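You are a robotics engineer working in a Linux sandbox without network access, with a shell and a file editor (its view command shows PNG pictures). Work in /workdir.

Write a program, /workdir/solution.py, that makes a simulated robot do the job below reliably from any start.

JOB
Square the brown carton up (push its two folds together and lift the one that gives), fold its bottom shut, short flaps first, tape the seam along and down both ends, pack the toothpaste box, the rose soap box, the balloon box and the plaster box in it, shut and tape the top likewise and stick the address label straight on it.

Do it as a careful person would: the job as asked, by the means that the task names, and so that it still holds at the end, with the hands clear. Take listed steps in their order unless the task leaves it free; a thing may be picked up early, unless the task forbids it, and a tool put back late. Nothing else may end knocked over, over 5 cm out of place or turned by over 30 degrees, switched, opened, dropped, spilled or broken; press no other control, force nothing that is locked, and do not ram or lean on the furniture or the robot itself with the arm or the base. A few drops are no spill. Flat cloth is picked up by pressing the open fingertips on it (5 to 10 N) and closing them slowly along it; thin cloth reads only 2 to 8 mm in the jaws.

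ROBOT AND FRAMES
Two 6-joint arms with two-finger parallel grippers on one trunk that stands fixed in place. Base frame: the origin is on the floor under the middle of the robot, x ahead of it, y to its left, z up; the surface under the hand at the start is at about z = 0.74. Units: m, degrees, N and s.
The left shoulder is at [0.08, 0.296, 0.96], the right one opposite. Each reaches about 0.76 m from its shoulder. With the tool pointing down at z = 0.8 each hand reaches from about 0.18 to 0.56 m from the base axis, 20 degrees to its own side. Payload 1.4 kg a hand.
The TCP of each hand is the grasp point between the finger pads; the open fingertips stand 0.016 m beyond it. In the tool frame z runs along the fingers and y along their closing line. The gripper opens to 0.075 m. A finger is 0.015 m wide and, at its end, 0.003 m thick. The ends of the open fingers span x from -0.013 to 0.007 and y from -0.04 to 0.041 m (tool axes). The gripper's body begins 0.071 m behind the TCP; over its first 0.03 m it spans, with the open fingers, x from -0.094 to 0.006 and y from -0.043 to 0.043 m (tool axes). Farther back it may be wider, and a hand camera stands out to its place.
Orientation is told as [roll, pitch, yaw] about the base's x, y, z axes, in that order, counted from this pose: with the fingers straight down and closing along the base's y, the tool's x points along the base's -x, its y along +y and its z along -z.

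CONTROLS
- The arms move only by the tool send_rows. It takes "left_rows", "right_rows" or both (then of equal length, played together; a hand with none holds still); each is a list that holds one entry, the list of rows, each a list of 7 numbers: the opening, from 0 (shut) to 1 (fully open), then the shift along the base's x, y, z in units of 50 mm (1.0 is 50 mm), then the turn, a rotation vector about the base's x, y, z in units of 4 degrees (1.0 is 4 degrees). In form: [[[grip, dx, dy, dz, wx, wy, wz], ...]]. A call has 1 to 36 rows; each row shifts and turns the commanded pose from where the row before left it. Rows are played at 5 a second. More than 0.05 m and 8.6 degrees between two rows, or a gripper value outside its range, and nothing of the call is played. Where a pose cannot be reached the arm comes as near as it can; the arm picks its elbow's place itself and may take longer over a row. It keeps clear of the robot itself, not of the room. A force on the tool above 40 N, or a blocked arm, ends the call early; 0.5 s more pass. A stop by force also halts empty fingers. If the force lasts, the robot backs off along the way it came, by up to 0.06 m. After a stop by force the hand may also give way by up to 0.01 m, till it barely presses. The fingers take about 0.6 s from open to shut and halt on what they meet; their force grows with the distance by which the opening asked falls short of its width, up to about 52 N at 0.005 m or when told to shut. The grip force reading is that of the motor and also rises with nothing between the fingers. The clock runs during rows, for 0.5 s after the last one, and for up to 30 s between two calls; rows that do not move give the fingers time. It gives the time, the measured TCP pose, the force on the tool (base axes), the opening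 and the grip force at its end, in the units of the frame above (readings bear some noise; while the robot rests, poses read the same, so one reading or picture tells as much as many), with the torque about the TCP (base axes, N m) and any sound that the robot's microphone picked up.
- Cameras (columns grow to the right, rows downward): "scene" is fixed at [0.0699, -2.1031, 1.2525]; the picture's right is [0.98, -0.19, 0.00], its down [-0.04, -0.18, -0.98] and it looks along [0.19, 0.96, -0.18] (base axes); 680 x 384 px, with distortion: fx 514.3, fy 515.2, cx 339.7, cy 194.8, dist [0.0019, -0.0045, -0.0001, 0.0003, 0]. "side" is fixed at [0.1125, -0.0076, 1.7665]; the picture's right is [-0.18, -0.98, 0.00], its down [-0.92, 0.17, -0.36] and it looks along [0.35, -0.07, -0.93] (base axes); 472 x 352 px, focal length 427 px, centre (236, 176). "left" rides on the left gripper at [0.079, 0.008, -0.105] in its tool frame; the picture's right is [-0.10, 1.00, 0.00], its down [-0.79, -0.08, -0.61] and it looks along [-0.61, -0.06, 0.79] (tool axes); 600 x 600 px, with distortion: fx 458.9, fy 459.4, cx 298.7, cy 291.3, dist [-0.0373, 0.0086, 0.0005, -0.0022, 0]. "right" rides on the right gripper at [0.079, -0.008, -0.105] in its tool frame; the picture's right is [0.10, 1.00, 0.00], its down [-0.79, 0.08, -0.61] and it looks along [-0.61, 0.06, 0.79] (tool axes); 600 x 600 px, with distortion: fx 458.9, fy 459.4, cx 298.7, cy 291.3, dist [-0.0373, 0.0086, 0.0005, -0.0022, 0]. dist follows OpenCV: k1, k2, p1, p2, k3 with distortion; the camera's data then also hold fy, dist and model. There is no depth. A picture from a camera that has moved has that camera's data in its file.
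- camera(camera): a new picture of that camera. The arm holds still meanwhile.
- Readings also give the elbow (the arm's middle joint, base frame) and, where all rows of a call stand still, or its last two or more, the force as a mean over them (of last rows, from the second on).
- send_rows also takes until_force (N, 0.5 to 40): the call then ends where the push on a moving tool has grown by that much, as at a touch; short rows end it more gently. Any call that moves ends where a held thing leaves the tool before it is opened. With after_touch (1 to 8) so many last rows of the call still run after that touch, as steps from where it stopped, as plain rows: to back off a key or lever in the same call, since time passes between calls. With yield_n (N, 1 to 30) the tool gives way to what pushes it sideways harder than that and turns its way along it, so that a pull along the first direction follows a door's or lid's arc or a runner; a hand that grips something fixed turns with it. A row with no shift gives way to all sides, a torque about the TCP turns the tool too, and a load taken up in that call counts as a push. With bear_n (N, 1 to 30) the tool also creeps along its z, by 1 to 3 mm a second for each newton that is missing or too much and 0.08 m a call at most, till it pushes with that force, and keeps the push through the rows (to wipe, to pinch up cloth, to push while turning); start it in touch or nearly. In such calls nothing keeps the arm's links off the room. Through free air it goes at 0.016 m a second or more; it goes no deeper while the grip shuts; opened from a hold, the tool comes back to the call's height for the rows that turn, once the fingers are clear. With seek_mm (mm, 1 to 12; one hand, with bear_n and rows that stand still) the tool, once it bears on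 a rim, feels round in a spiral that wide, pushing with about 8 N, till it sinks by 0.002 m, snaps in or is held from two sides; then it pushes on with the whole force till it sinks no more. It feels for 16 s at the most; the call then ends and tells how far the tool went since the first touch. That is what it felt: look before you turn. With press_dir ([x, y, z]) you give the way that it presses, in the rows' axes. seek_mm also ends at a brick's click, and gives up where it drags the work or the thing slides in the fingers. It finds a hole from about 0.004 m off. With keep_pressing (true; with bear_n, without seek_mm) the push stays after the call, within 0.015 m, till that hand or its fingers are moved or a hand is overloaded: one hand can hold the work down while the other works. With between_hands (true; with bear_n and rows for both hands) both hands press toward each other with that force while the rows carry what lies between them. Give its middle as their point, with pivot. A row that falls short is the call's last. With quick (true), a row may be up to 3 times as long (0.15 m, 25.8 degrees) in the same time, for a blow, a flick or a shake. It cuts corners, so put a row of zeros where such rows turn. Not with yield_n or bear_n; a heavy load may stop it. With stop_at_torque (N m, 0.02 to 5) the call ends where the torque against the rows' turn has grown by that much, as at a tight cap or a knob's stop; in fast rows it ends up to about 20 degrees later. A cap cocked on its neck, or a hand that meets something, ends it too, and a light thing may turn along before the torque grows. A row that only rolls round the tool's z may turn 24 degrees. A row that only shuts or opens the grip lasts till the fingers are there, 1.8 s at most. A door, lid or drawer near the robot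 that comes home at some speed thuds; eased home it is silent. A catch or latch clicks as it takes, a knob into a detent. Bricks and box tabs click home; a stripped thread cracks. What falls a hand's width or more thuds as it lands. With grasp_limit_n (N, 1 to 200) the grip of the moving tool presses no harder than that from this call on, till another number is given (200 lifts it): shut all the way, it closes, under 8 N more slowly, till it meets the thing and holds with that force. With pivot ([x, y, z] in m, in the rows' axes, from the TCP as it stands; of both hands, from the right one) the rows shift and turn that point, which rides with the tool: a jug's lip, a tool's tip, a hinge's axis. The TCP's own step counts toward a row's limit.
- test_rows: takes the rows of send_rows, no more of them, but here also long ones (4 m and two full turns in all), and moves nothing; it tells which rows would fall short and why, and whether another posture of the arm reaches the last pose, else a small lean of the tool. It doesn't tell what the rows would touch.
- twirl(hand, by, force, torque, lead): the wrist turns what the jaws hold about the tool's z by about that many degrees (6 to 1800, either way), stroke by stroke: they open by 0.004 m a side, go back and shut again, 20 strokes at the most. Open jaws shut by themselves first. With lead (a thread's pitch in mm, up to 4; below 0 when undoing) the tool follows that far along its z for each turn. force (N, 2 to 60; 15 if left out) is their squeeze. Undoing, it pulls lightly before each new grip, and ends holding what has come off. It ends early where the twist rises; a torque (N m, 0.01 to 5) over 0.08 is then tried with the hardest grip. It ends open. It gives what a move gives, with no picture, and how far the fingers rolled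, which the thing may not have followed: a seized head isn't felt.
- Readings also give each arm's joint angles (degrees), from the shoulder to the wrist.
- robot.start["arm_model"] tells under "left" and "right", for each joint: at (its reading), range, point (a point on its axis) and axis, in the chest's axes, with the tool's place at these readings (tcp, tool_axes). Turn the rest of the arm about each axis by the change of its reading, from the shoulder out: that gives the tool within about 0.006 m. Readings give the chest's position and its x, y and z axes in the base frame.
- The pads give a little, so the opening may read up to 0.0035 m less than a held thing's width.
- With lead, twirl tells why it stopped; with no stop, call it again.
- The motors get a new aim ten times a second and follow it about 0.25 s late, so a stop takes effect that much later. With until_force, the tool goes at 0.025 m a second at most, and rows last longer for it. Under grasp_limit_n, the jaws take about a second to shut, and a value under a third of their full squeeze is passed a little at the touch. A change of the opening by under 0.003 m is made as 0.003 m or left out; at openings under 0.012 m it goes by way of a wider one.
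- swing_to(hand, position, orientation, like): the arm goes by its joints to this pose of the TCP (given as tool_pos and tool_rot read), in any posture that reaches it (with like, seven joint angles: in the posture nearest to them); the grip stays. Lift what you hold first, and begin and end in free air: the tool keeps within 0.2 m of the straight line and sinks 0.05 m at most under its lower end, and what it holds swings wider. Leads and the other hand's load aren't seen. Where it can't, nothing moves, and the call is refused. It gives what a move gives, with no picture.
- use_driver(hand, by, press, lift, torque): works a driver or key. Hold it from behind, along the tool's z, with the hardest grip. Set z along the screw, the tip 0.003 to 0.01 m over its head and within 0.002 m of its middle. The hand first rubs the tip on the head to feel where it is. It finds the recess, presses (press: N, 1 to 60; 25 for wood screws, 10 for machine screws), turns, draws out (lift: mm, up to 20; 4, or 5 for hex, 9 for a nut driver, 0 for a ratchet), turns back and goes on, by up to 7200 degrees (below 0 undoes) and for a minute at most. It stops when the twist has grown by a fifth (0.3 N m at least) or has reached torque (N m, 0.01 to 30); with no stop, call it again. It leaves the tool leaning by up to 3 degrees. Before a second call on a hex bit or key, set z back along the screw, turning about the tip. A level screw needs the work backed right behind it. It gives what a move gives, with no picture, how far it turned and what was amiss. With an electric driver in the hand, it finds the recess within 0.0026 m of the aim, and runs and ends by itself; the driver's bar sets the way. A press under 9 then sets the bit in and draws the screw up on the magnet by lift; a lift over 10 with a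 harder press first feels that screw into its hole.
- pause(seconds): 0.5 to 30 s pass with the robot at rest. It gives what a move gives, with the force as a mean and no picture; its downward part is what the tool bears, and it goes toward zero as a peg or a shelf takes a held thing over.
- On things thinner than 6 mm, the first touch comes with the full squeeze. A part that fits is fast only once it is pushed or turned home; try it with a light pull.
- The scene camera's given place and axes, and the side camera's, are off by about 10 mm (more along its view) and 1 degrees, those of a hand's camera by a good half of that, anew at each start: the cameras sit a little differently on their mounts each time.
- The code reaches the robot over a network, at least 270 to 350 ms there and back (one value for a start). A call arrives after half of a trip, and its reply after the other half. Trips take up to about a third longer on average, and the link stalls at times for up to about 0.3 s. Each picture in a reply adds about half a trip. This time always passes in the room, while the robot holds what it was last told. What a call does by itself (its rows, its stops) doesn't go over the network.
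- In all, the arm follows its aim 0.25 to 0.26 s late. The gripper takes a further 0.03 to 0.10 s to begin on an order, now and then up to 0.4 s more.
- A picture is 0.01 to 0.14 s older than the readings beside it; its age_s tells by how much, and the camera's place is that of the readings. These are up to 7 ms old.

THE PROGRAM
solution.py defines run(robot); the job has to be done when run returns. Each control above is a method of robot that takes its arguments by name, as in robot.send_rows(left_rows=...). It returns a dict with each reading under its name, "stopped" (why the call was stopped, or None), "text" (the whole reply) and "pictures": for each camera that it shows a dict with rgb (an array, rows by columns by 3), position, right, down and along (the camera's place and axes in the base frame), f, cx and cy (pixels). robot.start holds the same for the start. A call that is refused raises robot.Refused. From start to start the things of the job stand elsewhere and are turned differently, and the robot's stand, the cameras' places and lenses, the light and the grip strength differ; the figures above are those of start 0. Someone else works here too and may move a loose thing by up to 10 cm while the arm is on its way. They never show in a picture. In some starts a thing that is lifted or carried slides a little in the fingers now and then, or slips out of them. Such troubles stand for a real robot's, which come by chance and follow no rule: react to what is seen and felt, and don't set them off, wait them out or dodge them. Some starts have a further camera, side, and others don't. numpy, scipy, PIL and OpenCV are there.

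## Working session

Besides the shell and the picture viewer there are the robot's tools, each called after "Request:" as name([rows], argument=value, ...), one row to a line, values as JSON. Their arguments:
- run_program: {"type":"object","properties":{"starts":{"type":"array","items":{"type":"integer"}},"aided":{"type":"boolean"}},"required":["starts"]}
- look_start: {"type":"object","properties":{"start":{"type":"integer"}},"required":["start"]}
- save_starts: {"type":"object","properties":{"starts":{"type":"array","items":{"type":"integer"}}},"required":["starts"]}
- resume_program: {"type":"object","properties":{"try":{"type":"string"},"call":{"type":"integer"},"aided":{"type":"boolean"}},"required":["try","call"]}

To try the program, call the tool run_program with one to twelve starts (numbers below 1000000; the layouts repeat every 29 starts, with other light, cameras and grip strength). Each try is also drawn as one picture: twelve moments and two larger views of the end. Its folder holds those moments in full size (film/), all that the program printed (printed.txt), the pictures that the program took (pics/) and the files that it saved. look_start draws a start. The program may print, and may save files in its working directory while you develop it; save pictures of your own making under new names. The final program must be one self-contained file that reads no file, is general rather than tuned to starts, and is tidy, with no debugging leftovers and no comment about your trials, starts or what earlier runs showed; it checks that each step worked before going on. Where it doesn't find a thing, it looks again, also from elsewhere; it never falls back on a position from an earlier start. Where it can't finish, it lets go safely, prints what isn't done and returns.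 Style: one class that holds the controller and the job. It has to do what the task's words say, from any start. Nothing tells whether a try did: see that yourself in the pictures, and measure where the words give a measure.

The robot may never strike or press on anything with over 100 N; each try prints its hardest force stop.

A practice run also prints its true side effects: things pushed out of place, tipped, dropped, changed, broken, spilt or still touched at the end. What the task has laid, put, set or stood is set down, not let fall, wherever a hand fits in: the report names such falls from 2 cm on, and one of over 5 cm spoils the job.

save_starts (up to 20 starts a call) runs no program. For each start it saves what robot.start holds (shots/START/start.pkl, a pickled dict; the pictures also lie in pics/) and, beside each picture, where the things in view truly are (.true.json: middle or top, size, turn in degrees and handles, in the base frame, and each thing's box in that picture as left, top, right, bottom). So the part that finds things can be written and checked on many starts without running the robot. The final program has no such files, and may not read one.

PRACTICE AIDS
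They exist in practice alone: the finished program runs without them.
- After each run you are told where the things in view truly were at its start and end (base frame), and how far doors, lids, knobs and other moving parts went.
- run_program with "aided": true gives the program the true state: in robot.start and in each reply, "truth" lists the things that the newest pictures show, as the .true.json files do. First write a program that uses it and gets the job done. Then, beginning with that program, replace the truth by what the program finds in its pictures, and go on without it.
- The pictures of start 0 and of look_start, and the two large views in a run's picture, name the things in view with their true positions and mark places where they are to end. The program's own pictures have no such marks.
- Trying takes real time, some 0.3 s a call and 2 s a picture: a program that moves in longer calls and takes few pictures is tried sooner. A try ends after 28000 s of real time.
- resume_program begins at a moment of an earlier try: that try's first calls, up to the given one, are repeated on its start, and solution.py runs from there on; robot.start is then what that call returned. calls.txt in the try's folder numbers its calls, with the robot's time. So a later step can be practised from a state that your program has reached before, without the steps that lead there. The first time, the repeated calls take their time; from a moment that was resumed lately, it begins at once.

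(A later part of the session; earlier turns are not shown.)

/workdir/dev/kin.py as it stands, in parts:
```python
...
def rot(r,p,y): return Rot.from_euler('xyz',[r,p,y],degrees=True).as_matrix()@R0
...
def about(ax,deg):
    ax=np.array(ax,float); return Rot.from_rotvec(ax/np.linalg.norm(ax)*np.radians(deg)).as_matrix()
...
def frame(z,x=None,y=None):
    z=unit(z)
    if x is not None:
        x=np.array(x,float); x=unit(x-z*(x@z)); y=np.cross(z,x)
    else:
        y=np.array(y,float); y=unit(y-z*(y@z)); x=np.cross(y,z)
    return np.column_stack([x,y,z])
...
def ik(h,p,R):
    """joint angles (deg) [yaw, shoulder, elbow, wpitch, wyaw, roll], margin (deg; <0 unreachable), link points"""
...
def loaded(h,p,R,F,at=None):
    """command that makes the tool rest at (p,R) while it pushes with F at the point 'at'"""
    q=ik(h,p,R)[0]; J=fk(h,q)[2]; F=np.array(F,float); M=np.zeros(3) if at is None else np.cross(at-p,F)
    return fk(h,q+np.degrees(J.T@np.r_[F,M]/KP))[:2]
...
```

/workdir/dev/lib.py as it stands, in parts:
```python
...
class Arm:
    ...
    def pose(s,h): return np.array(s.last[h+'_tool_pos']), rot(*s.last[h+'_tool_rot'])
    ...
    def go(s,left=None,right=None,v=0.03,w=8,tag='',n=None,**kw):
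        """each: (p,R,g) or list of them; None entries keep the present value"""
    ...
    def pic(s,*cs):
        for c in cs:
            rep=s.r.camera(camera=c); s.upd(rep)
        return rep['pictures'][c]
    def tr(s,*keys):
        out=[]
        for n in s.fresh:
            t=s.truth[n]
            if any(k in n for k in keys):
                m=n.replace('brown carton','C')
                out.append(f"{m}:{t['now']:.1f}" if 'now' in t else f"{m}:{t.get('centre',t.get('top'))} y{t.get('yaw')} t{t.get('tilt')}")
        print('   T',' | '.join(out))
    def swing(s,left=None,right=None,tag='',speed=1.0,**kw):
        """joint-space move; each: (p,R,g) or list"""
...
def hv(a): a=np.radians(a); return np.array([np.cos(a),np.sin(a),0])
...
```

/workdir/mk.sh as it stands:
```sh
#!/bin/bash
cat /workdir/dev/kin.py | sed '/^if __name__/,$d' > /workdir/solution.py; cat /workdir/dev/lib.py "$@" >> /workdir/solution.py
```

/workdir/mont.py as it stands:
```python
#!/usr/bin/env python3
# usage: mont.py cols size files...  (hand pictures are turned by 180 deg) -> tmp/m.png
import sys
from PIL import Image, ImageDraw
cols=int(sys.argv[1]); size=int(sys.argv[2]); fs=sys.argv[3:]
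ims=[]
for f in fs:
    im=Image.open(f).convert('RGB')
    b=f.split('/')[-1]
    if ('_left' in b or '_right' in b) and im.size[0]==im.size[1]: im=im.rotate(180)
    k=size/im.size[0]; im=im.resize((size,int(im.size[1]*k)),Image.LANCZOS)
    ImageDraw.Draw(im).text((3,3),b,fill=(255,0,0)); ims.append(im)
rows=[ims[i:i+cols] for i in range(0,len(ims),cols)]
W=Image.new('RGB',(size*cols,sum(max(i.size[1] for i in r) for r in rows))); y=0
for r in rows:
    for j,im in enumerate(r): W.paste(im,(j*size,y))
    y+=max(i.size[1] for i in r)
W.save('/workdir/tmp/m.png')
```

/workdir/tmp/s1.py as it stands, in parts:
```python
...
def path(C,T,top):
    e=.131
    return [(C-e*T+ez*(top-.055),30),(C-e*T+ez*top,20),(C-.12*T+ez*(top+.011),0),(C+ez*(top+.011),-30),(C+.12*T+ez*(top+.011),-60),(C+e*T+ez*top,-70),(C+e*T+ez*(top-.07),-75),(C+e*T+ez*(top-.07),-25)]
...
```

Request:
run_program(starts=[3], aided=true)

```text
start 3: the program ran to its end; ended at 83 s after 50 calls; force stops 0; side effects: sa gun is still touched; picture: runs/013_start3/film.png
truly, at the start (base frame, m): toothpaste box middle [0.31, 0.191, 0.756], turned 104.0 degrees; brown carton inside top [0.405, -0.005, 0.828], turned -90.0 degrees; rose soap box middle [0.419, 0.245, 0.755], turned 168.0 degrees; balloon box middle [0.351, 0.367, 0.758], turned 138.0 degrees; plaster box middle [0.335, -0.37, 0.753], turned -93.0 degrees; address label middle [0.535, 0.24, 0.815], turned -90.0 degrees; blue tape gun middle [0.484, -0.441, 0.769], turned 10.0 degrees; brown carton right bottom flap middle [0.36, -0.21, 0.745], turned to -0.0 degrees (shut 90.0, open 0.0); brown carton back bottom flap middle [0.356, -0.175, 0.752], turned to 0.0 degrees (shut 90.0, open 0.0); brown carton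 right wall middle [0.45, -0.21, 0.745], turned to 2.0 degrees (shut 90.0, open 0.0); brown carton back wall middle [0.45, -0.175, 0.752], turned to 178.0 degrees (shut 90.0, open 0.0); brown carton right top flap middle [0.54, -0.21, 0.745], turned to -0.0 degrees (shut 90.0, open 0.0); brown carton back top flap middle [0.544, -0.175, 0.752], turned to 0.0 degrees (shut 90.0, open 0.0)
truly, at the end (base frame, m): brown carton middle [0.45, -0.005, 0.742], turned -90.0 degrees; toothpaste box middle [0.31, 0.191, 0.756], turned 104.0 degrees; brown carton inside top [0.405, -0.005, 0.828], turned -90.0 degrees; rose soap box middle [0.419, 0.245, 0.755], turned 168.0 degrees; balloon box middle [0.351, 0.367, 0.758], turned 138.0 degrees; plaster box middle [0.335, -0.37, 0.753], turned -93.0 degrees; address label middle [0.535, 0.24, 0.815], turned -90.0 degrees; blue tape gun middle [0.485, -0.196, 0.905], turned 126.0 degrees; brown carton left bottom flap middle [0.36, 0.03, 0.748], turned to 0.3 degrees (shut 90.0, open 0.0); brown carton front bottom flap middle [0.356, -0.005, 0.742], turned to -0.0 degrees (shut 90.0, open 0.0); brown carton back top flap middle [0.544, -0.175, 0.751], turned to 0.3 degrees (shut 90.0, open 0.0); brown carton right top flap middle [0.54, -0.21, 0.745], turned to 0.1 degrees (shut 90.0, open 0.0); brown carton back wall middle [0.45, -0.175, 0.752], turned to 178.0 degrees (shut 90.0, open 0.0); brown carton right wall middle [0.45, -0.21, 0.745], turned to 2.0 degrees (shut 90.0, open 0.0); brown carton left wall middle [0.45, 0.03, 0.749], turned to 2.0 degrees (shut 90.0, open 0.0); brown carton right bottom flap middle [0.36, -0.21, 0.745], turned to -0.0 degrees (shut 90.0, open 0.0)
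truly, parts that move: brown carton right bottom flap turns from 90 (shut) to 0 (open) degrees: -0 at the start, -0.1 to -0 on the way, -0 at the end; brown carton back bottom flap turns from 90 (shut) to 0 (open) degrees: 0 at the start, 0 to 0.4 on the way, 0.4 at the end; brown carton right wall turns from 90 (shut) to 0 (open) degrees: 2 at the start, 2 to 2 on the way, 2 at the end; brown carton back wall turns from 90 (shut) to 0 (open) degrees: 178 at the start, 178 to 178 on the way, 178 at the end; brown carton right top flap turns from 90 (shut) to 0 (open) degrees: -0 at the start, -0 to 0.1 on the way, 0.1 at the end; brown carton back top flap turns from 90 (shut) to 0 (open) degrees: 0 at the start, 0 to 0.3 on the way, 0.3 at the end; brown carton left bottom flap turns from 90 (shut) to 0 (open) degrees: 0 at the start, 0 to 0.3 on the way, 0.3 at the end; brown carton front bottom flap turns from 90 (shut) to 0 (open) degrees: 0 at the start, 0 to 0 on the way, -0 at the end
-0.005, 0.828] y-90.0 tNone | blue tape gun:[0.422, -0.119, 0.893] y142.0 t85
71.0  r at [ 0.4773 -0.162   0.9018] [ 71 -60 -44] err [ -8.    5.9 -16.9] F [-1.6, 0.7, -2.9] w 0.0218
   g20 roller e,s,z [ 0.0946  0.0201 -0.0134] gam 29.0
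   T C inside:[0.405, -0.005, 0.828] y-90.0 tNone | blue tape gun:[0.45, -0.16, 0.867] y133.0 t83
73.3  r at [ 0.502  -0.1936  0.8791] [ 77 -48 -50] err [ -8.2   7.5 -12.9] F [-0.4, -0.3, -2.1] w 0.0218
   g35 roller e,s,z [ 0.0852  0.011  -0.0058] gam 41.8
   T C inside:[0.405, -0.005, 0.828] y-90.0 tNone | blue tape gun:[0.471, -0.182, 0.847] y128.0 t84
  !! unreachable right [ 0.529 -0.226  0.854] [ 89. -44. -54.] [ -8.  49. 131. -88.  47.  45.]
75.6  r at [ 0.5252 -0.2179  0.8607] [ 85 -35 -55] err [-3.8  8.5  6.3] F [-2.2, -0.3, 3.7] w 0.0218
   g50 roller e,s,z [ 0.076  -0.0034  0.0144] gam 55.3
   T C inside:[0.405, -0.008, 0.833] y-90.0 tNone | blue tape gun:[0.49, -0.197, 0.835] y124.0 t89
  !! unreachable right [ 0.531 -0.23   0.845] [ 89. -42. -54.] [ -8.  52. 129. -89.  47.  48.]
  !! unreachable right [ 0.534 -0.233  0.836] [ 89. -39. -54.] [ -9.  54. 127. -90.  46.  50.]
  !! unreachable right [ 0.536 -0.236  0.827] [ 89. -36. -54.] [ -9.  57. 125. -91.  45.  53.]
  !! unreachable right [ 0.538 -0.239  0.818] [ 89. -33. -55.] [-10.  60. 123. -92.  45.  56.]
  !! unreachable right [ 0.54  -0.242  0.809] [ 89. -30. -55.] [-11.  63. 121. -93.  44.  59.]
77.9  r at [ 0.5478 -0.243   0.8267] [ 85 -11 -59] err [ 7.5 -1.  18.1] F [4.1, -8.7, 24.7] w 0.022
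   g65 roller e,s,z [ 0.06   -0.0233  0.0596] gam 79.3
   T C inside:[0.406, -0.008, 0.833] y-90.0 tNone | blue tape gun:[0.508, -0.214, 0.822] y123.0 t86
  !! unreachable right [ 0.54  -0.241  0.818] [ 89. -31. -55.] [-10.  60. 123. -92.  45.  58.]
  !! unreachable right [ 0.539 -0.239  0.828] [ 89. -32. -55.] [-10.  58. 124. -91.  45.  58.]
  !! unreachable right [ 0.538 -0.238  0.837] [ 90. -32. -55.] [-10.  56. 125. -90.  45.  57.]
  !! unreachable right [ 0.537 -0.237  0.847] [ 90. -33. -55.] [-10.  53. 126. -89.  45.  56.]
82.0  r at [ 0.5238 -0.2168  0.9303] [ 82 -31 -54] err [ -5.1   7.6 -12.5] F [-0.6, -0.2, -5.1] w 0.0218
   up roller e,s,z [ 0.0826 -0.0019  0.0958] gam 59.0
   T C inside:[0.405, -0.005, 0.828] y-90.0 tNone | blue tape gun:[0.485, -0.196, 0.905] y126.0 t85
[{'name': 'blue tape gun', 'centre': [0.485, -0.196, 0.905], 'size': [0.307, 0.125, 0.058], 'yaw': 126.0, 'tilt': 85, 'foot_top_z': [0.771, 1.038], 'handles': [[0.529, -0.253, 0.967]]}]
```

```bash
cd /workdir && cut -c1-220 runs/013_start3/printed.txt | head -90; ./mont.py 4 450 runs/013_start3/pics/0[1-9]*_left.png
```

```text
4.6  l at [0.3405 0.0132 0.9324] [  0 -33 -50] err [0.7 1.9 0.9] F [0.3, 0.6, -0.2] w 0.075
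4.6  r at [ 0.4236 -0.4697  0.8796] [  0 -30  10] err [-1.4 -0.5  0.7] F [-1.7, 1.1, 1.2] w 0.053
6.1  r at [ 0.4236 -0.4704  0.7892] [  0 -30  10] err [-1.4 -1.2  0.3] F [0.8, -0.1, 0.1] w 0.053
7.8  r at [ 0.4244 -0.4695  0.7597] [  0 -30  10] err [-0.6 -0.3  0.8] F [-0.1, 0.2, 0.4] w 0.053
9.7  r at [ 0.4239 -0.4674  0.7594] [  0 -30  10] err [-1.1  1.8  0.5] F [-0.4, -1.3, 4.6] w 0.0218
   T blue tape gun:[0.486, -0.446, 0.769] y8.0 t1
11.7  r at [ 0.4138 -0.4668  0.8128] [  0 -27   9] err [-11.2   2.4  -6.1] F [-0.1, 0.0, -4.4] w 0.0218
   T blue tape gun:[0.475, -0.446, 0.817] y7.0 t3
: [-0.6, 0.2, -0.4]
left_mean force: [-0.26, 0.29, -0.04]
left_wrist_torque: [0.0, -0.04, -0.01]
left_gripper_width: 0.075
left_finger_force: 0.1
left_joint angles: [45.0, 9.4, 0.0, 108.6, 29.2, 87.2, -4.2]
left_elbow: [0.1051, 0.255, 1.2201]
right_tool_pos: [0.4137, -0.467, 0.8133]
right_tool_rot: [0.4, -27.1, 9.4]
right_force: [0.4, 0.0, -5.1]
right_mean force: [0.11, -0.15, -4.7]
right_wrist_torque: [-0.1, 0.36, 0.02]
right_gripper_width: 0.0218
right_finger_force: 58.3
right_joint angles: [-28.7, 25.0, 0.0, 115.0, 18.3, 73.3, -35.0]
right_elbow: [0.175, -0.363, 1.1989]
chest position: [-0.0001, -0.0001, 0.9601]
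chest axes: [[1.0, 0.0, -0.0001], [0.0, 1.0, 0.0001], [0.0001, -0.0001, 1.0]]
  !! unreachable right [ 0.455 -0.528  0.819] [  0. -30.  84.] [ -35.   60.   53.   83.   64. -123.]
  !! unreachable right [ 0.458 -0.533  0.819] [  0. -30.  90.] [ -35.   64.   45.   90.   66. -129.]
17.4  r at [ 0.4549 -0.5318  0.8152] [  0 -28  80] err [-2.6  1.2 -3.7] F [-1.7, 0.4, -3.2] w 0.0218
   >> right hand out of reach, approached as far as the arm can: row 13 (row 13: joint 6 at its end (1 is at the shoulder); short by 0.004 m and 5.0 degrees)
  !! unreachable right [ 0.458 -0.533  0.812] [  0. -30.  90.] [ -35.   64.   46.   88.   66. -129.]
  !! unreachable right [ 0.458 -0.533  0.804] [  0. -30.  90.] [ -35.   65.   47.   87.   66. -129.]
  !! unreachable right [ 0.458 -0.533  0.797] [  0. -30.  90.] [ -35.   65.   48.   86.   66. -129.]
  !! unreachable right [ 0.458 -0.533  0.79 ] [  0. -30.  90.] [ -35.   65.   48.   85.   66. -129.]
  !! unreachable right [ 0.458 -0.533  0.783] [  0. -30.  90.] [ -35.   66.   49.   83.   66. -129.]
  !! unreachable right [ 0.458 -0.533  0.775] [  0. -30.  90.] [ -35.   66.   50.   82.   66. -129.]
  !! unreachable right [ 0.458 -0.533  0.768] [  0. -30.  90.] [ -35.   67.   50.   81.   66. -129.]
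  !! unreachable right [ 0.458 -0.533  0.761] [  0. -30.  90.] [ -35.   68.   51.   80.   66. -129.]
19.9  r at [ 0.4559 -0.5211  0.7671] [  0 -32  79] err [-1.6 11.9  6.2] F [2.0, -1.2, 10.0] w 0.0218
  !! unreachable right [ 0.458 -0.533  0.761] [  0. -30.  90.] [ -35.   68.   51.   80.   66. -129.]
  !! unreachable right [ 0.458 -0.533  0.761] [  0. -30.  90.] [ -35.   68.   51.   80.   66. -129.]
  !! unreachable right [ 0.458 -0.533  0.761] [  0. -30.  90.] [ -35.   68.   51.   80.   66. -129.]
21.5  r at [ 0.4547 -0.5239  0.7633] [  0 -30  79] err [-2.8  9.1  2.4] F [0.6, 0.5, 1.2] w 0.0528
  !! unreachable right [ 0.458 -0.533  0.785] [  0. -30.  90.] [ -35.   66.   49.   84.   66. -129.]
  !! unreachable right [ 0.458 -0.533  0.81 ] [  0. -30.  90.] [ -35.   64.   46.   88.   66. -129.]
  !! unreachable right [ 0.458 -0.533  0.834] [  0. -30.  90.] [ -35.   64.   42.   93.   66. -129.]
  !! unreachable right [ 0.458 -0.533  0.859] [  0. -30.  90.] [ -35.   64.   36.   99.   66. -129.]
23.1  r at [ 0.4541 -0.5243  0.8594] [  0 -30  79] err [-3.4  8.7  0.5] F [-0.7, -0.5, -1.2] w 0.0528
   T blue tape gun:[0.45, -0.459, 0.769] y77.0 t0
  !! unreachable right [ 0.451 -0.535  0.858] [  4. -29.  81.] [ -35.   63.   37.   97.   67. -121.]
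  !! unreachable right [ 0.445 -0.537  0.857] [  8. -27.  73.] [ -35.   62.   38.   96.   68. -113.]
  !! unreachable right [ 0.44  -0.538  0.857] [ 11. -24.  65.] [ -35.   62.   39.   95.   69. -105.]
  !! unreachable right [ 0.434 -0.539  0.857] [ 14. -21.  57.] [-35.  61.  41.  93.  70. -97.]
  !! unreachable right [ 0.429 -0.539  0.858] [ 16. -18.  49.] [-35.  61.  42.  92.  71. -89.]
  !! unreachable right [ 0.424 -0.538  0.858] [ 17. -15.  42.] [-35.  60.  43.  91.  72. -81.]
  !! unreachable right [ 0.42  -0.536  0.859] [ 18. -12.  35.] [-35.  59.  45.  89.  73. -73.]
  !! unreachable right [ 0.417 -0.534  0.86 ] [18. -9. 28.] [-34.  59.  46.  88.  74. -65.]
29.4  r at [ 0.4526 -0.5033  0.8505] [  -5    0 -112] err [-3.2  8.4 -0.5] F [2.6, -1.8, -0.8] w 0.0528
31.1  r at [ 0.4549 -0.5027  0.7934] [  -5    0 -112] err [-0.9  9.   2.4] F [-1.7, 0.9, -0.4] w 0.0528
32.7  r at [ 0.4532 -0.5024  0.7624] [  -5    0 -112] err [-2.6  9.3  1.4] F [-1.3, -0.6, 0.7] w 0.0528
34.6  r at [ 0.4519 -0.5026  0.7621] [  -5    0 -112] err [-3.9  9.1  1.1] F [-1.3, 1.4, 0.2] w 0.022
   T blue tape gun:[0.455, -0.459, 0.769] y66.0 t1
37.9  r at [ 0.4507 -0.5084  0.9075] [  -5   -2 -112] err [-5.1  3.3 -3.5] F [1.8, -0.9, -4.1] w 0.0218
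   T blue tape gun:[0.455, -0.465, 0.911] y66.0 t2
46.6  r at [ 0.491  -0.1747  1.0564] [-67 -81  97] err [ -7.6   6.4 -20.5] F [1.7, 0.1, -4.0] w 0.0218
   air roller e,s,z [-0.0392  0.0141  0.0975] gam -8.0
   T C inside:[0.405, -0.005, 0.828] y-90.0 tNone | blue tape gun:[0.482, -0.2, 1.023] y-79.0 t88
50.2  r at [ 0.4889 -0.1723  0.966 ] [-66 -81  96] err [ -9.7   8.8 -20.9] F [-1.1, -0.2, -3.3] w 0.0218
   near roller e,s,z [-0.0359  0.015   0.0071] gam -8.0
   T C inside:[0.405, -0.005, 0.828] y-90.0 tNone | blue tape gun:[0.479, -0.196, 0.934] y-79.0 t88
52.5  r at [ 0.492  -0.1721  0.9422] [-75 -81 105] err [ -6.6   9.  -14.7] F [0.5, -0.9, -2.6] w 0.0218
   F0 roller e,s,z [-0.0395  0.0077 -0.0172] gam -8.6
   T C inside:[0.405, -0.008, 0.833] y-90.0 tNone | blue tape gun:[0.483, -0.196, 0.911] y-67.0 t89
53.9  r at [ 0.491  -0.1738  0.9413] [-76 -81 106] err [-4.1  7.3 -1.5] F [0.2, 0.0, -0.1] w 0.0218
   F3 roller e,s,z [-0.0392  0.0087 -0.0181] gam -8.2
   T C inside:[0.405, -0.008, 0.833] y-90.0 tNone | blue tape gun:[0.483, -0.196, 0.911] y-64.0 t89
55.5  r at [ 0.4912 -0.1748  0.9399] [-73 -82 103] err [ 1.9  6.3 15.5] F [-0.1, -1.1, 2.9] w 0.0218
   F7 roller e,s,z [-0.037   0.0093 -0.0194] gam -7.3
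   T C inside:[0.405, -0.008, 0.833] y-90.0 tNone | blue tape gun:[0.483, -0.198, 0.91] y-64.0 t90
57.8  r at [ 0.4759 -0.151   0.9403] [-72 -82 102] err [ 3.8  6.4 16.7] F [-0.2, -2.0, 3.2] w 0.0218
   e-0.06 roller e,s,z [-0.0098  0.009  -0.019 ] gam -7.6
   T C inside:[0.405, -0.008, 0.833] y-90.0 tNone | blue tape gun:[0.468, -0.175, 0.911] y-65.0 t89
59.6  r at [ 0.4586 -0.1276  0.9408] [-74 -82 104] err [ 3.6  6.1 17.7] F [0.7, -0.4, 2.9] w 0.0218
   e-0.03 roller e,s,z [ 0.0185  0.0091 -0.0185] gam -7.9
   T C inside:[0.405, -0.005, 0.828] y-90.0 tNone | blue tape gun:[0.451, -0.151, 0.911] y-62.0 t90
61.4  r at [ 0.4394 -0.1019  0.9407] [-73 -81 103] err [ 1.2  8.1 17.7] F [0.3, -1.7, 3.1] w 0.0218
   e0 roller e,s,z [ 0.0499  0.0111 -0.0186] gam -8.1
   T C inside:[0.405, -0.005, 0.828] y-90.0 tNone | blue tape gun:[0.431, -0.126, 0.911] y-65.0 t90
63.3  r at [ 0.4222 -0.076   0.9414] [-74 -81 104] err [ 0.6 10.2 18. ] F [1.8, -0.3, 1.6] w 0.0218
   e0.03 roller e,s,z [ 0.0796  0.0105 -0.0179] gam -8.5
```

View /workdir/tmp/m.png

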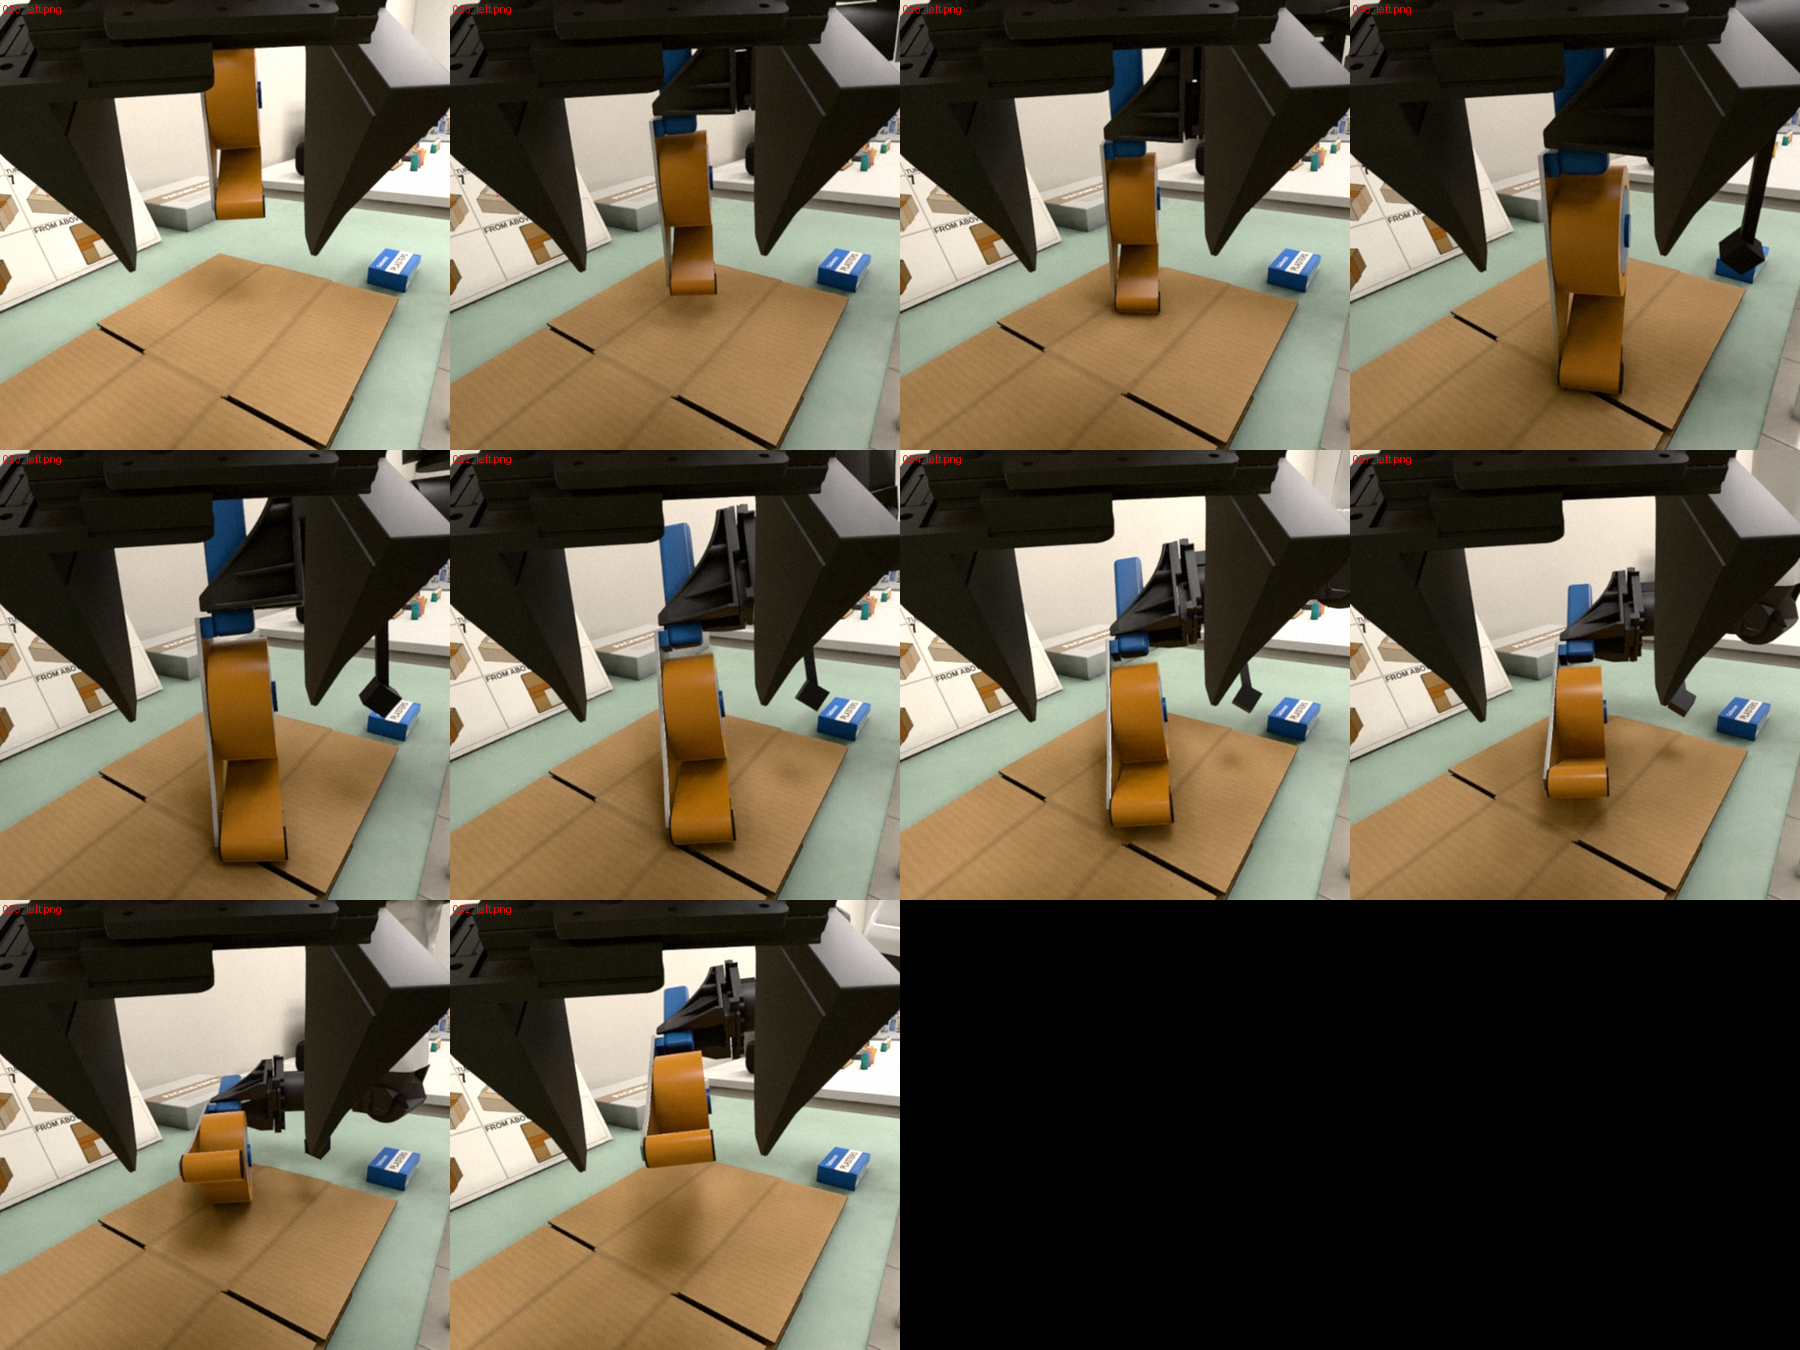

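```bash
cd /workdir && python3 - <<'E'
from PIL import Image
import glob
fs=sorted(glob.glob('runs/013_start3/pics/0[1-9]*_left.png')); print(fs)
ims=[Image.open(fs[i]).rotate(180).crop(b).resize((600,600),Image.LANCZOS) for i,b in ((2,(220,280,380,440)),(3,(230,380,410,560)),(5,(230,380,430,580)))]
ims+=[Image.open(f).resize((600,447),Image.LANCZOS) for f in sorted(glob.glob('runs/013_start3/pics/*_side.png'))[-3:]]
W=Image.new('RGB',(1800,1050))
for i,m in enumerate(ims): W.paste(m,(i%3*600,i//3*600))
W.save('tmp/m.png')
E
tail -32 runs/013_start3/printed.txt | cut -c1-160 | head -14; tail -12 runs/013_start3/calls.txt | cut -c1-200
```

```text
['runs/013_start3/pics/030_left.png', 'runs/013_start3/pics/033_left.png', 'runs/013_start3/pics/038_left.png', 'runs/013_start3/pics/046_left.png', 'runs/013_start3/pics/050_left.png', 'runs/013_start3/pics/052_left.png', 'runs/013_start3/pics/054_left.png', 'runs/013_start3/pics/057_left.png', 'runs/013_start3/pics/059_left.png', 'runs/013_start3/pics/062_left.png']
   T C inside:[0.405, -0.005, 0.828] y-90.0 tNone | blue tape gun:[0.403, -0.093, 0.91] y-73.0 t89
    roller e,s,z [ 0.0942  0.0124 -0.0184] gam -7.8
   T C inside:[0.405, -0.005, 0.828] y-90.0 tNone | blue tape gun:[0.403, -0.093, 0.91] y-73.0 t89
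68.3  r at [ 0.4413 -0.1085  0.9284] [ 55 -78 -26] err [-5.3  7.6 -7. ] F [-0.4, 0.1, -3.6] w 0.0218
   g0 roller e,s,z [ 0.1052  0.021  -0.0176] gam 10.6
   T C inside:[0.405, -0.005, 0.828] y-90.0 tNone | blue tape gun:[0.422, -0.119, 0.893] y142.0 t85
71.0  r at [ 0.4773 -0.162   0.9018] [ 71 -60 -44] err [ -8.    5.9 -16.9] F [-1.6, 0.7, -2.9] w 0.0218
   g20 roller e,s,z [ 0.0946  0.0201 -0.0134] gam 29.0
   T C inside:[0.405, -0.005, 0.828] y-90.0 tNone | blue tape gun:[0.45, -0.16, 0.867] y133.0 t83
73.3  r at [ 0.502  -0.1936  0.8791] [ 77 -48 -50] err [ -8.2   7.5 -12.9] F [-0.4, -0.3, -2.1] w 0.0218
   g35 roller e,s,z [ 0.0852  0.011  -0.0058] gam 41.8
   T C inside:[0.405, -0.005, 0.828] y-90.0 tNone | blue tape gun:[0.471, -0.182, 0.847] y128.0 t84
  !! unreachable right [ 0.529 -0.226  0.854] [ 89. -44. -54.] [ -8.  49. 131. -88.  47.  45.]
75.6  r at [ 0.5252 -0.2179  0.8607] [ 85 -35 -55] err [-3.8  8.5  6.3] F [-2.2, -0.3, 3.7] w 0.0218
39 68.6 s camera
40 71.0 s send_rows
41 71.3 s camera
42 73.3 s send_rows
43 73.6 s camera
44 75.6 s send_rows
45 75.9 s camera
46 77.9 s send_rows
47 78.2 s camera
48 82.0 s send_rows
49 82.4 s camera
50 82.9 s camera
```

View /workdir/tmp/m.png

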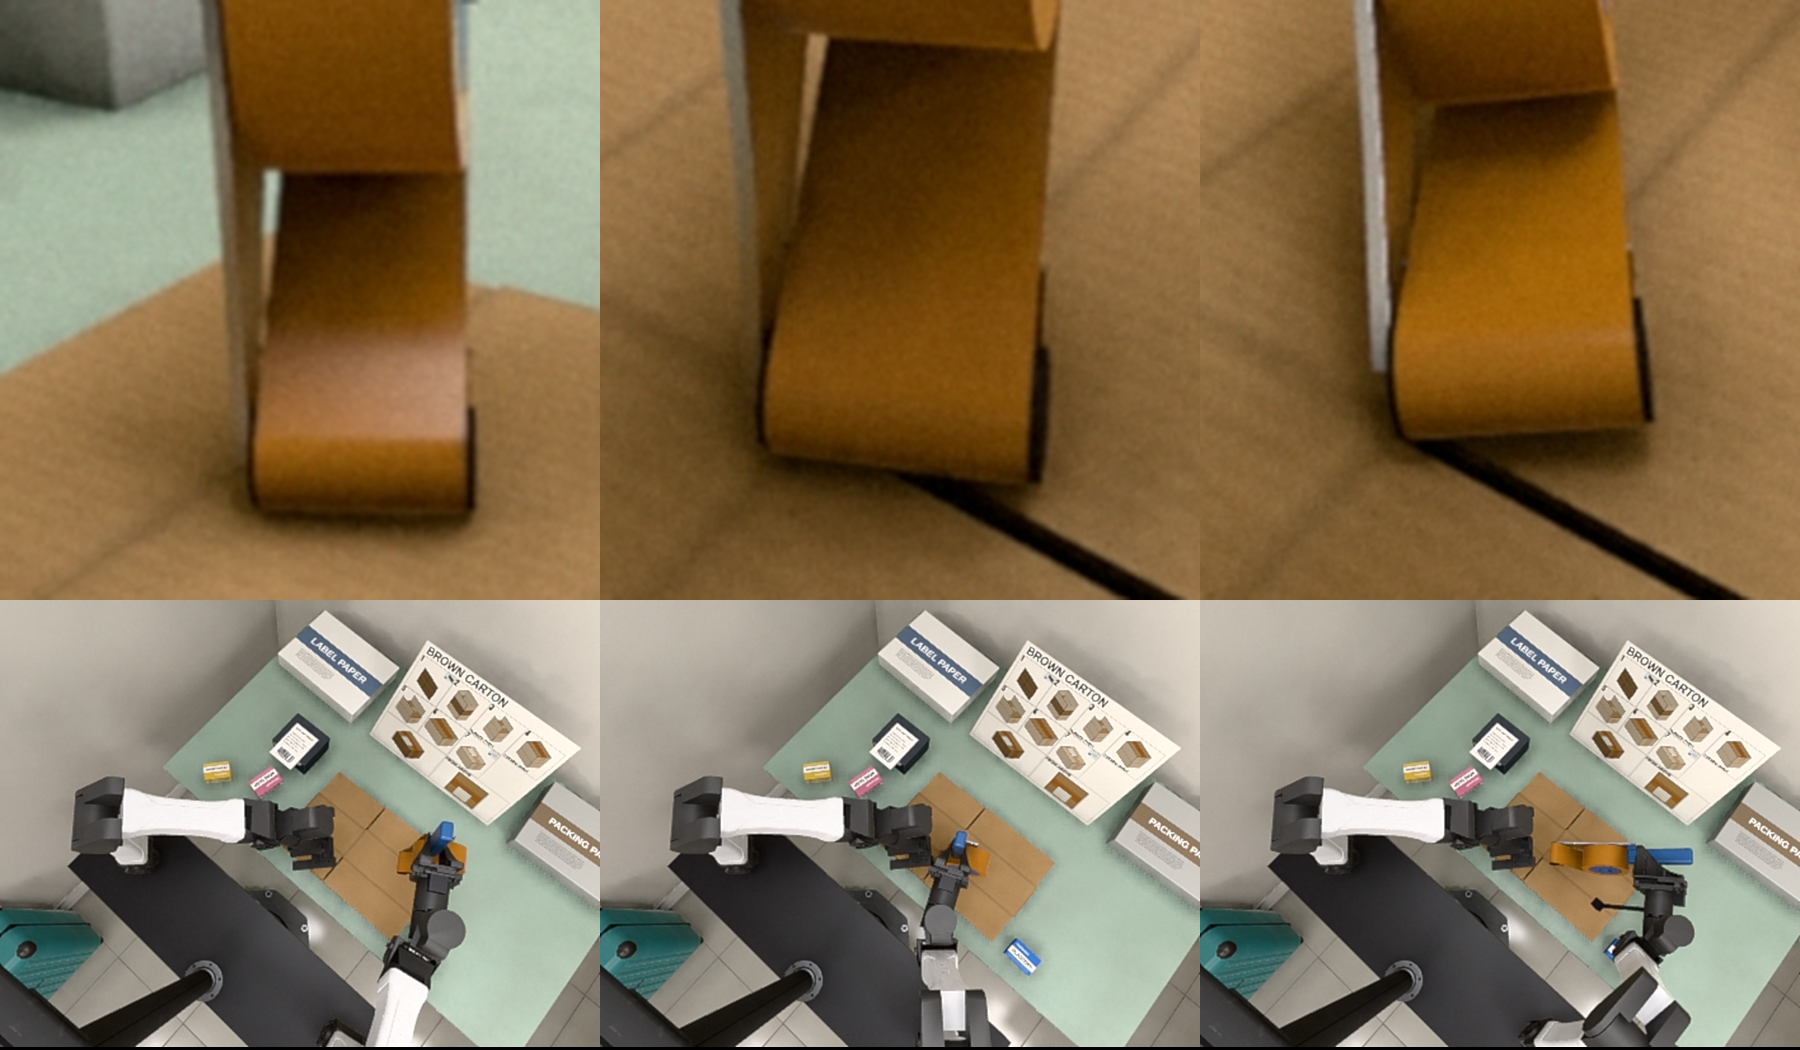

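```bash
cd /workdir
cat > tmp/s3.py <<'E'
import sys; sys.path.insert(0,'dev')
from kin import *
ez=np.array([0,0,1.]); ex=np.array([1.,0,0]); ey=np.array([0,1.,0])
def sq(h,C,th,be,opt=1,yaw=0):
    sg=1 if h=='left' else -1; t=np.radians(th); b=np.radians(be); Y=about(ez,yaw)
    e=Y@(ex*np.cos(t)-ez*np.sin(t)); out=Y@ey*sg
    z=e*np.cos(b)-out*np.sin(b); x=(-e*np.sin(b)-out*np.cos(b))*opt
    return C+out*.122-0.016*z,frame(z,x=x)
if __name__=='__main__':
  for be in (15,30,45,60,75):
    for x,y,z in ((.39,-.05,.83),(.45,-.05,.83),(.45,.1,.83),(.53,0,.83),(.39,0,.875),(.45,0,.875),(.45,.1,.875),(.53,0,.875),(.39,0,.79),(.47,0,.79),(.42,0,.93)):
        ok=[t for t in range(-60,160,5) if min(ik(h,*sq(h,np.array([x,y,z]),t,be))[1] for h in ('left','right'))>3]
        print(f'{x},{y},{z}:',(ok[0],ok[-1]) if ok else None,end='  ')
    print('be',be)
E
python3 tmp/s3.py
```

```text
0.39,-0.05,0.83: (30, 120)  0.45,-0.05,0.83: (25, 110)  0.45,0.1,0.83: (25, 110)  0.53,0,0.83: (15, 100)  0.39,0,0.875: (20, 115)  0.45,0,0.875: (15, 105)  0.45,0.1,0.875: (20, 105)  0.53,0,0.875: (10, 95)  0.39,0,0.79: (35, 125)  0.47,0,0.79: (25, 110)  0.42,0,0.93: (10, 105)  be 15
0.39,-0.05,0.83: (30, 125)  0.45,-0.05,0.83: (25, 115)  0.45,0.1,0.83: (20, 110)  0.53,0,0.83: (15, 100)  0.39,0,0.875: (25, 120)  0.45,0,0.875: (15, 110)  0.45,0.1,0.875: (15, 105)  0.53,0,0.875: (10, 100)  0.39,0,0.79: (35, 130)  0.47,0,0.79: (25, 115)  0.42,0,0.93: (10, 110)  be 30
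0.39,-0.05,0.83: (30, 130)  0.45,-0.05,0.83: (20, 120)  0.45,0.1,0.83: (20, 115)  0.53,0,0.83: (10, 105)  0.39,0,0.875: (20, 130)  0.45,0,0.875: (15, 120)  0.45,0.1,0.875: (15, 105)  0.53,0,0.875: (5, 105)  0.39,0,0.79: (35, 135)  0.47,0,0.79: (20, 120)  0.42,0,0.93: (10, 115)  be 45
0.39,-0.05,0.83: (30, 135)  0.45,-0.05,0.83: (15, 120)  0.45,0.1,0.83: (15, 75)  0.53,0,0.83: (0, 110)  0.39,0,0.875: (20, 135)  0.45,0,0.875: (10, 125)  0.45,0.1,0.875: (10, 75)  0.53,0,0.875: (0, 110)  0.39,0,0.79: (30, 145)  0.47,0,0.79: (15, 130)  0.42,0,0.93: (5, 120)  be 60
0.39,-0.05,0.83: (25, 85)  0.45,-0.05,0.83: (10, 120)  0.45,0.1,0.83: (20, 50)  0.53,0,0.83: (-5, 115)  0.39,0,0.875: (10, 145)  0.45,0,0.875: (5, 130)  0.45,0.1,0.875: (20, 50)  0.53,0,0.875: (-10, 115)  0.39,0,0.79: (20, 155)  0.47,0,0.79: (5, 135)  0.42,0,0.93: (0, 130)  be 75
```

```bash
cd /workdir && cat > dev/st.py <<'E'
def square(c,robot,top=150):
    c.pic('side')
    t=c.truth['brown carton inside']; u=hv(t['yaw']+180); v=np.cross(u,ez)
    O=np.array(t['top'])+0.045*v; O[2]=0.74
    P=lambda U,V,Z: O+U*u+V*v+Z*ez
    yaw=t['yaw']+90
    def tip(h,p,R,F=0,D=0):
        a,b=loaded(h,p-0.016*R[:,2],R,F*u*(1 if h=='right' else -1)-D*ez,p); return a,b,0
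    def zt(h): p,R=c.pose(h); return (p+0.016*R[:,2])[2]-0.74
    RL=lambda r: about(v,-r)@rot(0,-15,yaw); RR=lambda r: about(v,r)@rot(0,-15,yaw)
    rl,rr=20,2
    c.swing(left=tip('left',P(0.135,-0.01,0.10),RL(rl)),right=tip('right',P(-0.305,-0.01,0.10),RR(rr)))
    c.go(left=tip('left',P(0.135,-0.01,0.015),RL(rl)),right=tip('right',P(-0.305,-0.01,0.015),RR(rr)))
    c.go(left=tip('left',P(0.135,-0.01,-0.01),RL(rl)),until_force=5,v=0.003); zl=zt('left')
    c.go(right=tip('right',P(-0.305,-0.01,-0.01),RR(rr)),until_force=5,v=0.003); zr=zt('right'); print(zl,zr)
    c.go(left=tip('left',P(0.126,-0.01,zl),RL(rl),0,0),right=tip('right',P(-0.296,-0.01,zr),RR(rr),0,0),v=0.01)
    def fold(th,sh,F):
        r=np.radians(th); k=min(1,th/90)
        return tip('right',P(-0.124-0.17*np.cos(r)-sh-0.012*k,-0.01,zr+0.17*np.sin(r)-0.006-0.006*k),RR(rr-22*k),F,F*np.sin(r)*0.17/(0.24+0.17*np.cos(r)))
    for F in (8,18):
        c.go(left=tip('left',P(0.123,-0.01,zl),RL(rl),F,4),right=tip('right',P(-0.293,-0.01,zr),RR(rr),F,0),v=0.008,w=3,tag=f'F{F}')
    for th,F in ((6,18),(12,16),(20,13),(30,9),(45,6),(60,4),(72,3)):
        c.go(left=tip('left',P(0.123,-0.01,zl),RL(rl),F,3),right=fold(th,0,F),v=0.008,w=3,tag=f'th{th}'); c.tr('right wall','inside')
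    c.go(left=tip('left',P(0.121,-0.01,zl+.012),RL(rl),2,0),v=.005); c.tr('right wall','inside')
    for th,sh,roll in ((75,.05,22),(85,.1,32),(108,.14,48)):
        c.go(left=tip('left',P(0.123-sh,-0.01,zl+.012),RL(roll),2),right=fold(th,sh,1.5),v=0.008,w=3,tag=f'th{th}'); c.tr('right wall','inside')
    c.pic('side')
    c.go(left=[tip('left',P(0.05,-0.01,zl+0.05),RL(48)),tip('left',P(0.16,-0.01,0.15),RL(20))]); c.tr('right wall','inside')
    for th in range(120,top+1,15):
        c.go(right=fold(th,sh,0),v=0.008,w=3,tag=f'th{th}'); c.tr('right wall','inside')
    c.pic('side')
    c.go(right=[fold(th,sh,0) for th in (140,120,100,80)],v=0.01); c.tr('right wall','inside')
    c.go(right=tip('right',P(-0.3,-0.01,0.23),RR(0))); c.pic('side'); c.tr('right wall','inside')
E
cat > dev/e8.py <<'E'
def run(robot):
    c=Arm(robot); square(c,robot)
    c.pic('side','scene'); c.tr('carton')
E
sed -i 's/^def hv/def hv/' dev/lib.py; ./mk.sh dev/st.py dev/e8.py
```

```text
(no output)
```

Request:
run_program(starts=[3], aided=true)

```text
start 3: the program ran to its end; ended at 51 s after 30 calls; force stops 1, the hardest at 40 N; side effects: none; picture: runs/014_start3/film.png
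truly, at the start (base frame, m): toothpaste box middle [0.31, 0.191, 0.756], turned 104.0 degrees; brown carton inside top [0.405, -0.005, 0.828], turned -90.0 degrees; rose soap box middle [0.419, 0.245, 0.755], turned 168.0 degrees; balloon box middle [0.351, 0.367, 0.758], turned 138.0 degrees; plaster box middle [0.335, -0.37, 0.753], turned -93.0 degrees; address label middle [0.535, 0.24, 0.815], turned -90.0 degrees; blue tape gun middle [0.484, -0.441, 0.769], turned 10.0 degrees; brown carton right bottom flap middle [0.36, -0.21, 0.745], turned to -0.0 degrees (shut 90.0, open 0.0); brown carton back bottom flap middle [0.356, -0.175, 0.752], turned to 0.0 degrees (shut 90.0, open 0.0); brown carton right wall middle [0.45, -0.21, 0.745], turned to 2.0 degrees (shut 90.0, open 0.0); brown carton back wall middle [0.45, -0.175, 0.752], turned to 178.0 degrees (shut 90.0, open 0.0); brown carton right top flap middle [0.54, -0.21, 0.745], turned to -0.0 degrees (shut 90.0, open 0.0); brown carton back top flap middle [0.544, -0.175, 0.752], turned to 0.0 degrees (shut 90.0, open 0.0)
truly, at the end (base frame, m): toothpaste box middle [0.31, 0.191, 0.756], turned 104.0 degrees; brown carton inside top [0.4, -0.051, 0.828], turned -94.0 degrees; rose soap box middle [0.419, 0.245, 0.755], turned 168.0 degrees; balloon box middle [0.351, 0.367, 0.758], turned 138.0 degrees; plaster box middle [0.335, -0.37, 0.753], turned -93.0 degrees; address label middle [0.535, 0.24, 0.815], turned -90.0 degrees; brown carton back wall middle [0.435, -0.212, 0.807], turned to 158.9 degrees (shut 90.0, open 0.0); label feeder middle [0.561, 0.24, 0.777], turned -90.0 degrees; brown carton left wall middle [0.447, -0.012, 0.776], turned to 21.1 degrees (shut 90.0, open 0.0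); brown carton back top flap middle [0.528, -0.218, 0.807], turned to 0.0 degrees (shut 90.0, open 0.0); brown carton right wall middle [0.432, -0.253, 0.772], turned to 21.1 degrees (shut 90.0, open 0.0); brown carton back bottom flap middle [0.341, -0.206, 0.807], turned to 0.0 degrees (shut 90.0, open 0.0); brown carton left bottom flap middle [0.358, -0.007, 0.776], turned to 0.2 degrees (shut 90.0, open 0.0); brown carton right top flap middle [0.522, -0.259, 0.772], turned to -0.0 degrees (shut 90.0, open 0.0); brown carton right bottom flap middle [0.342, -0.248, 0.772], turned to -0.0 degrees (shut 90.0, open 0.0); brown carton left top flap middle [0.537, -0.018, 0.776], turned to 0.2 degrees (shut 90.0, open 0.0)
truly, parts that move: brown carton right bottom flap turns from 90 (shut) to 0 (open) degrees: -0 at the start, -0 to -0 on the way, -0 at the end; brown carton back bottom flap turns from 90 (shut) to 0 (open) degrees: 0 at the start, 0 to 0 on the way, 0 at the end; brown carton right wall turns from 90 (shut) to 0 (open) degrees: 2 at the start, 2 to 83.3 on the way, 21.1 at the end; brown carton back wall turns from 90 (shut) to 0 (open) degrees: 178 at the start, 96.7 to 178 on the way, 158.9 at the end; brown carton right top flap turns from 90 (shut) to 0 (open) degrees: -0 at the start, -0 to -0 on the way, -0 at the end; brown carton back top flap turns from 90 (shut) to 0 (open) degrees: 0 at the start, 0 to 0 on the way, 0 at the end; brown carton left wall turns from 90 (shut) to 0 (open) degrees: 2 at the start, 2 to 83.3 on the way, 21.1 at the end; brown carton left bottom flap turns from 90 (shut) to 0 (open) degrees: 0 at the start, 0 to 0.2 on the way, 0.2 at the end
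.4336 0.0824 0.7661] [-20 -14   5] err [-2.8 14.6 -4.1] F [-1.1, 4.9, -1.1] w 0.0
29.1 th75 r at [ 0.4351 -0.233   0.9073] [-19 -14   5] err [-1.3 -9.8  2.9] F [2.1, -2.0, 4.8] w 0.0
   T C inside:[0.407, -0.046, 0.834] y-91.0 tNone | C right wall:70.1
31.2 th85 l at [0.431  0.0366 0.7607] [-30 -12   7] err [-5.  15.5 -8.8] F [-1.6, 4.5, -0.7] w 0.0
31.2 th85 r at [ 0.437  -0.2558  0.9152] [-21 -14   6] err [  0.6 -11.1   6.8] F [1.4, -2.8, 5.7] w 0.0
   T C inside:[0.406, -0.093, 0.832] y-90.0 tNone | C right wall:77.5
33.2 th108 l at [0.4328 0.0244 0.7546] [-38 -10  11] err [0. 0. 0.] F [0.6, 0.2, 1.2] w 0.0
33.2 th108 r at [ 0.4374 -0.2537  0.921 ] [-28 -14   8] err [0. 0. 0.] F [0.9, -0.4, 0.9] w 0.0
   STOP stopped in row 6 (left hand): the force on the tool passed its limit at 40 N (the readings are from after the stop); the commanded pose is now the mea
   >> stops so far: 1, the hardest at 40 N
   T C inside:[0.407, -0.107, 0.831] y-91.0 tNone | C right wall:82.8
36.0  l at [0.4325 0.1584 0.9043] [-22 -14   5] err [-3.4 -1.9 -0.2] F [-0.4, 0.2, -0.1] w 0.0
   >> stops so far: 1, the hardest at 40 N
   T C inside:[0.4, -0.051, 0.828] y-94.0 tNone | C right wall:21.4
38.6 th120 r at [ 0.4373 -0.1824  0.885 ] [-18 -15   4] err [ 1.4  8.3 -2.6] F [2.0, 0.5, -0.8] w 0.0
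   >> stops so far: 1, the hardest at 40 N
   T C inside:[0.4, -0.051, 0.828] y-94.0 tNone | C right wall:21.4
40.7 th135 r at [ 0.4351 -0.1471  0.8579] [-18 -14   4] err [-0.8  8.4 -2.7] F [-2.8, -2.0, 0.1] w 0.0
   >> stops so far: 1, the hardest at 40 N
   T C inside:[0.4, -0.051, 0.828] y-94.0 tNone | C right wall:21.4
42.7 th150 r at [ 0.435  -0.1206  0.824 ] [-18 -14   4] err [-0.9  7.9 -1.4] F [-1.1, -0.8, 0.1] w 0.0
   >> stops so far: 1, the hardest at 40 N
   T C inside:[0.4, -0.051, 0.828] y-94.0 tNone | C right wall:21.1
48.2  r at [ 0.4373 -0.297   0.9038] [-16 -14   4] err [ 1.4  7.5 -4.9] F [1.0, -0.3, 0.8] w 0.0
   >> stops so far: 1, the hardest at 40 N
   T C inside:[0.4, -0.051, 0.828] y-94.0 tNone | C right wall:21.1
49.7  r at [ 0.4369 -0.2972  0.981 ] [  3 -15  -1] err [ 1.   7.8 -4.5] F [1.1, 0.2, 0.3] w 0.0
   >> stops so far: 1, the hardest at 40 N
   T C inside:[0.4, -0.051, 0.828] y-94.0 tNone | C right wall:21.1
   T C inside:[0.4, -0.051, 0.828] y-94.0 tNone | C back wall:158.9 | C left wall:21.1 | C back top flap:0.0 | C right wall:21.1 | C back bottom flap:0.0 | C left bottom flap:0.2 | C right top flap:-0.0 | C right bottom flap:-0.0 | C left top flap:0.2
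```

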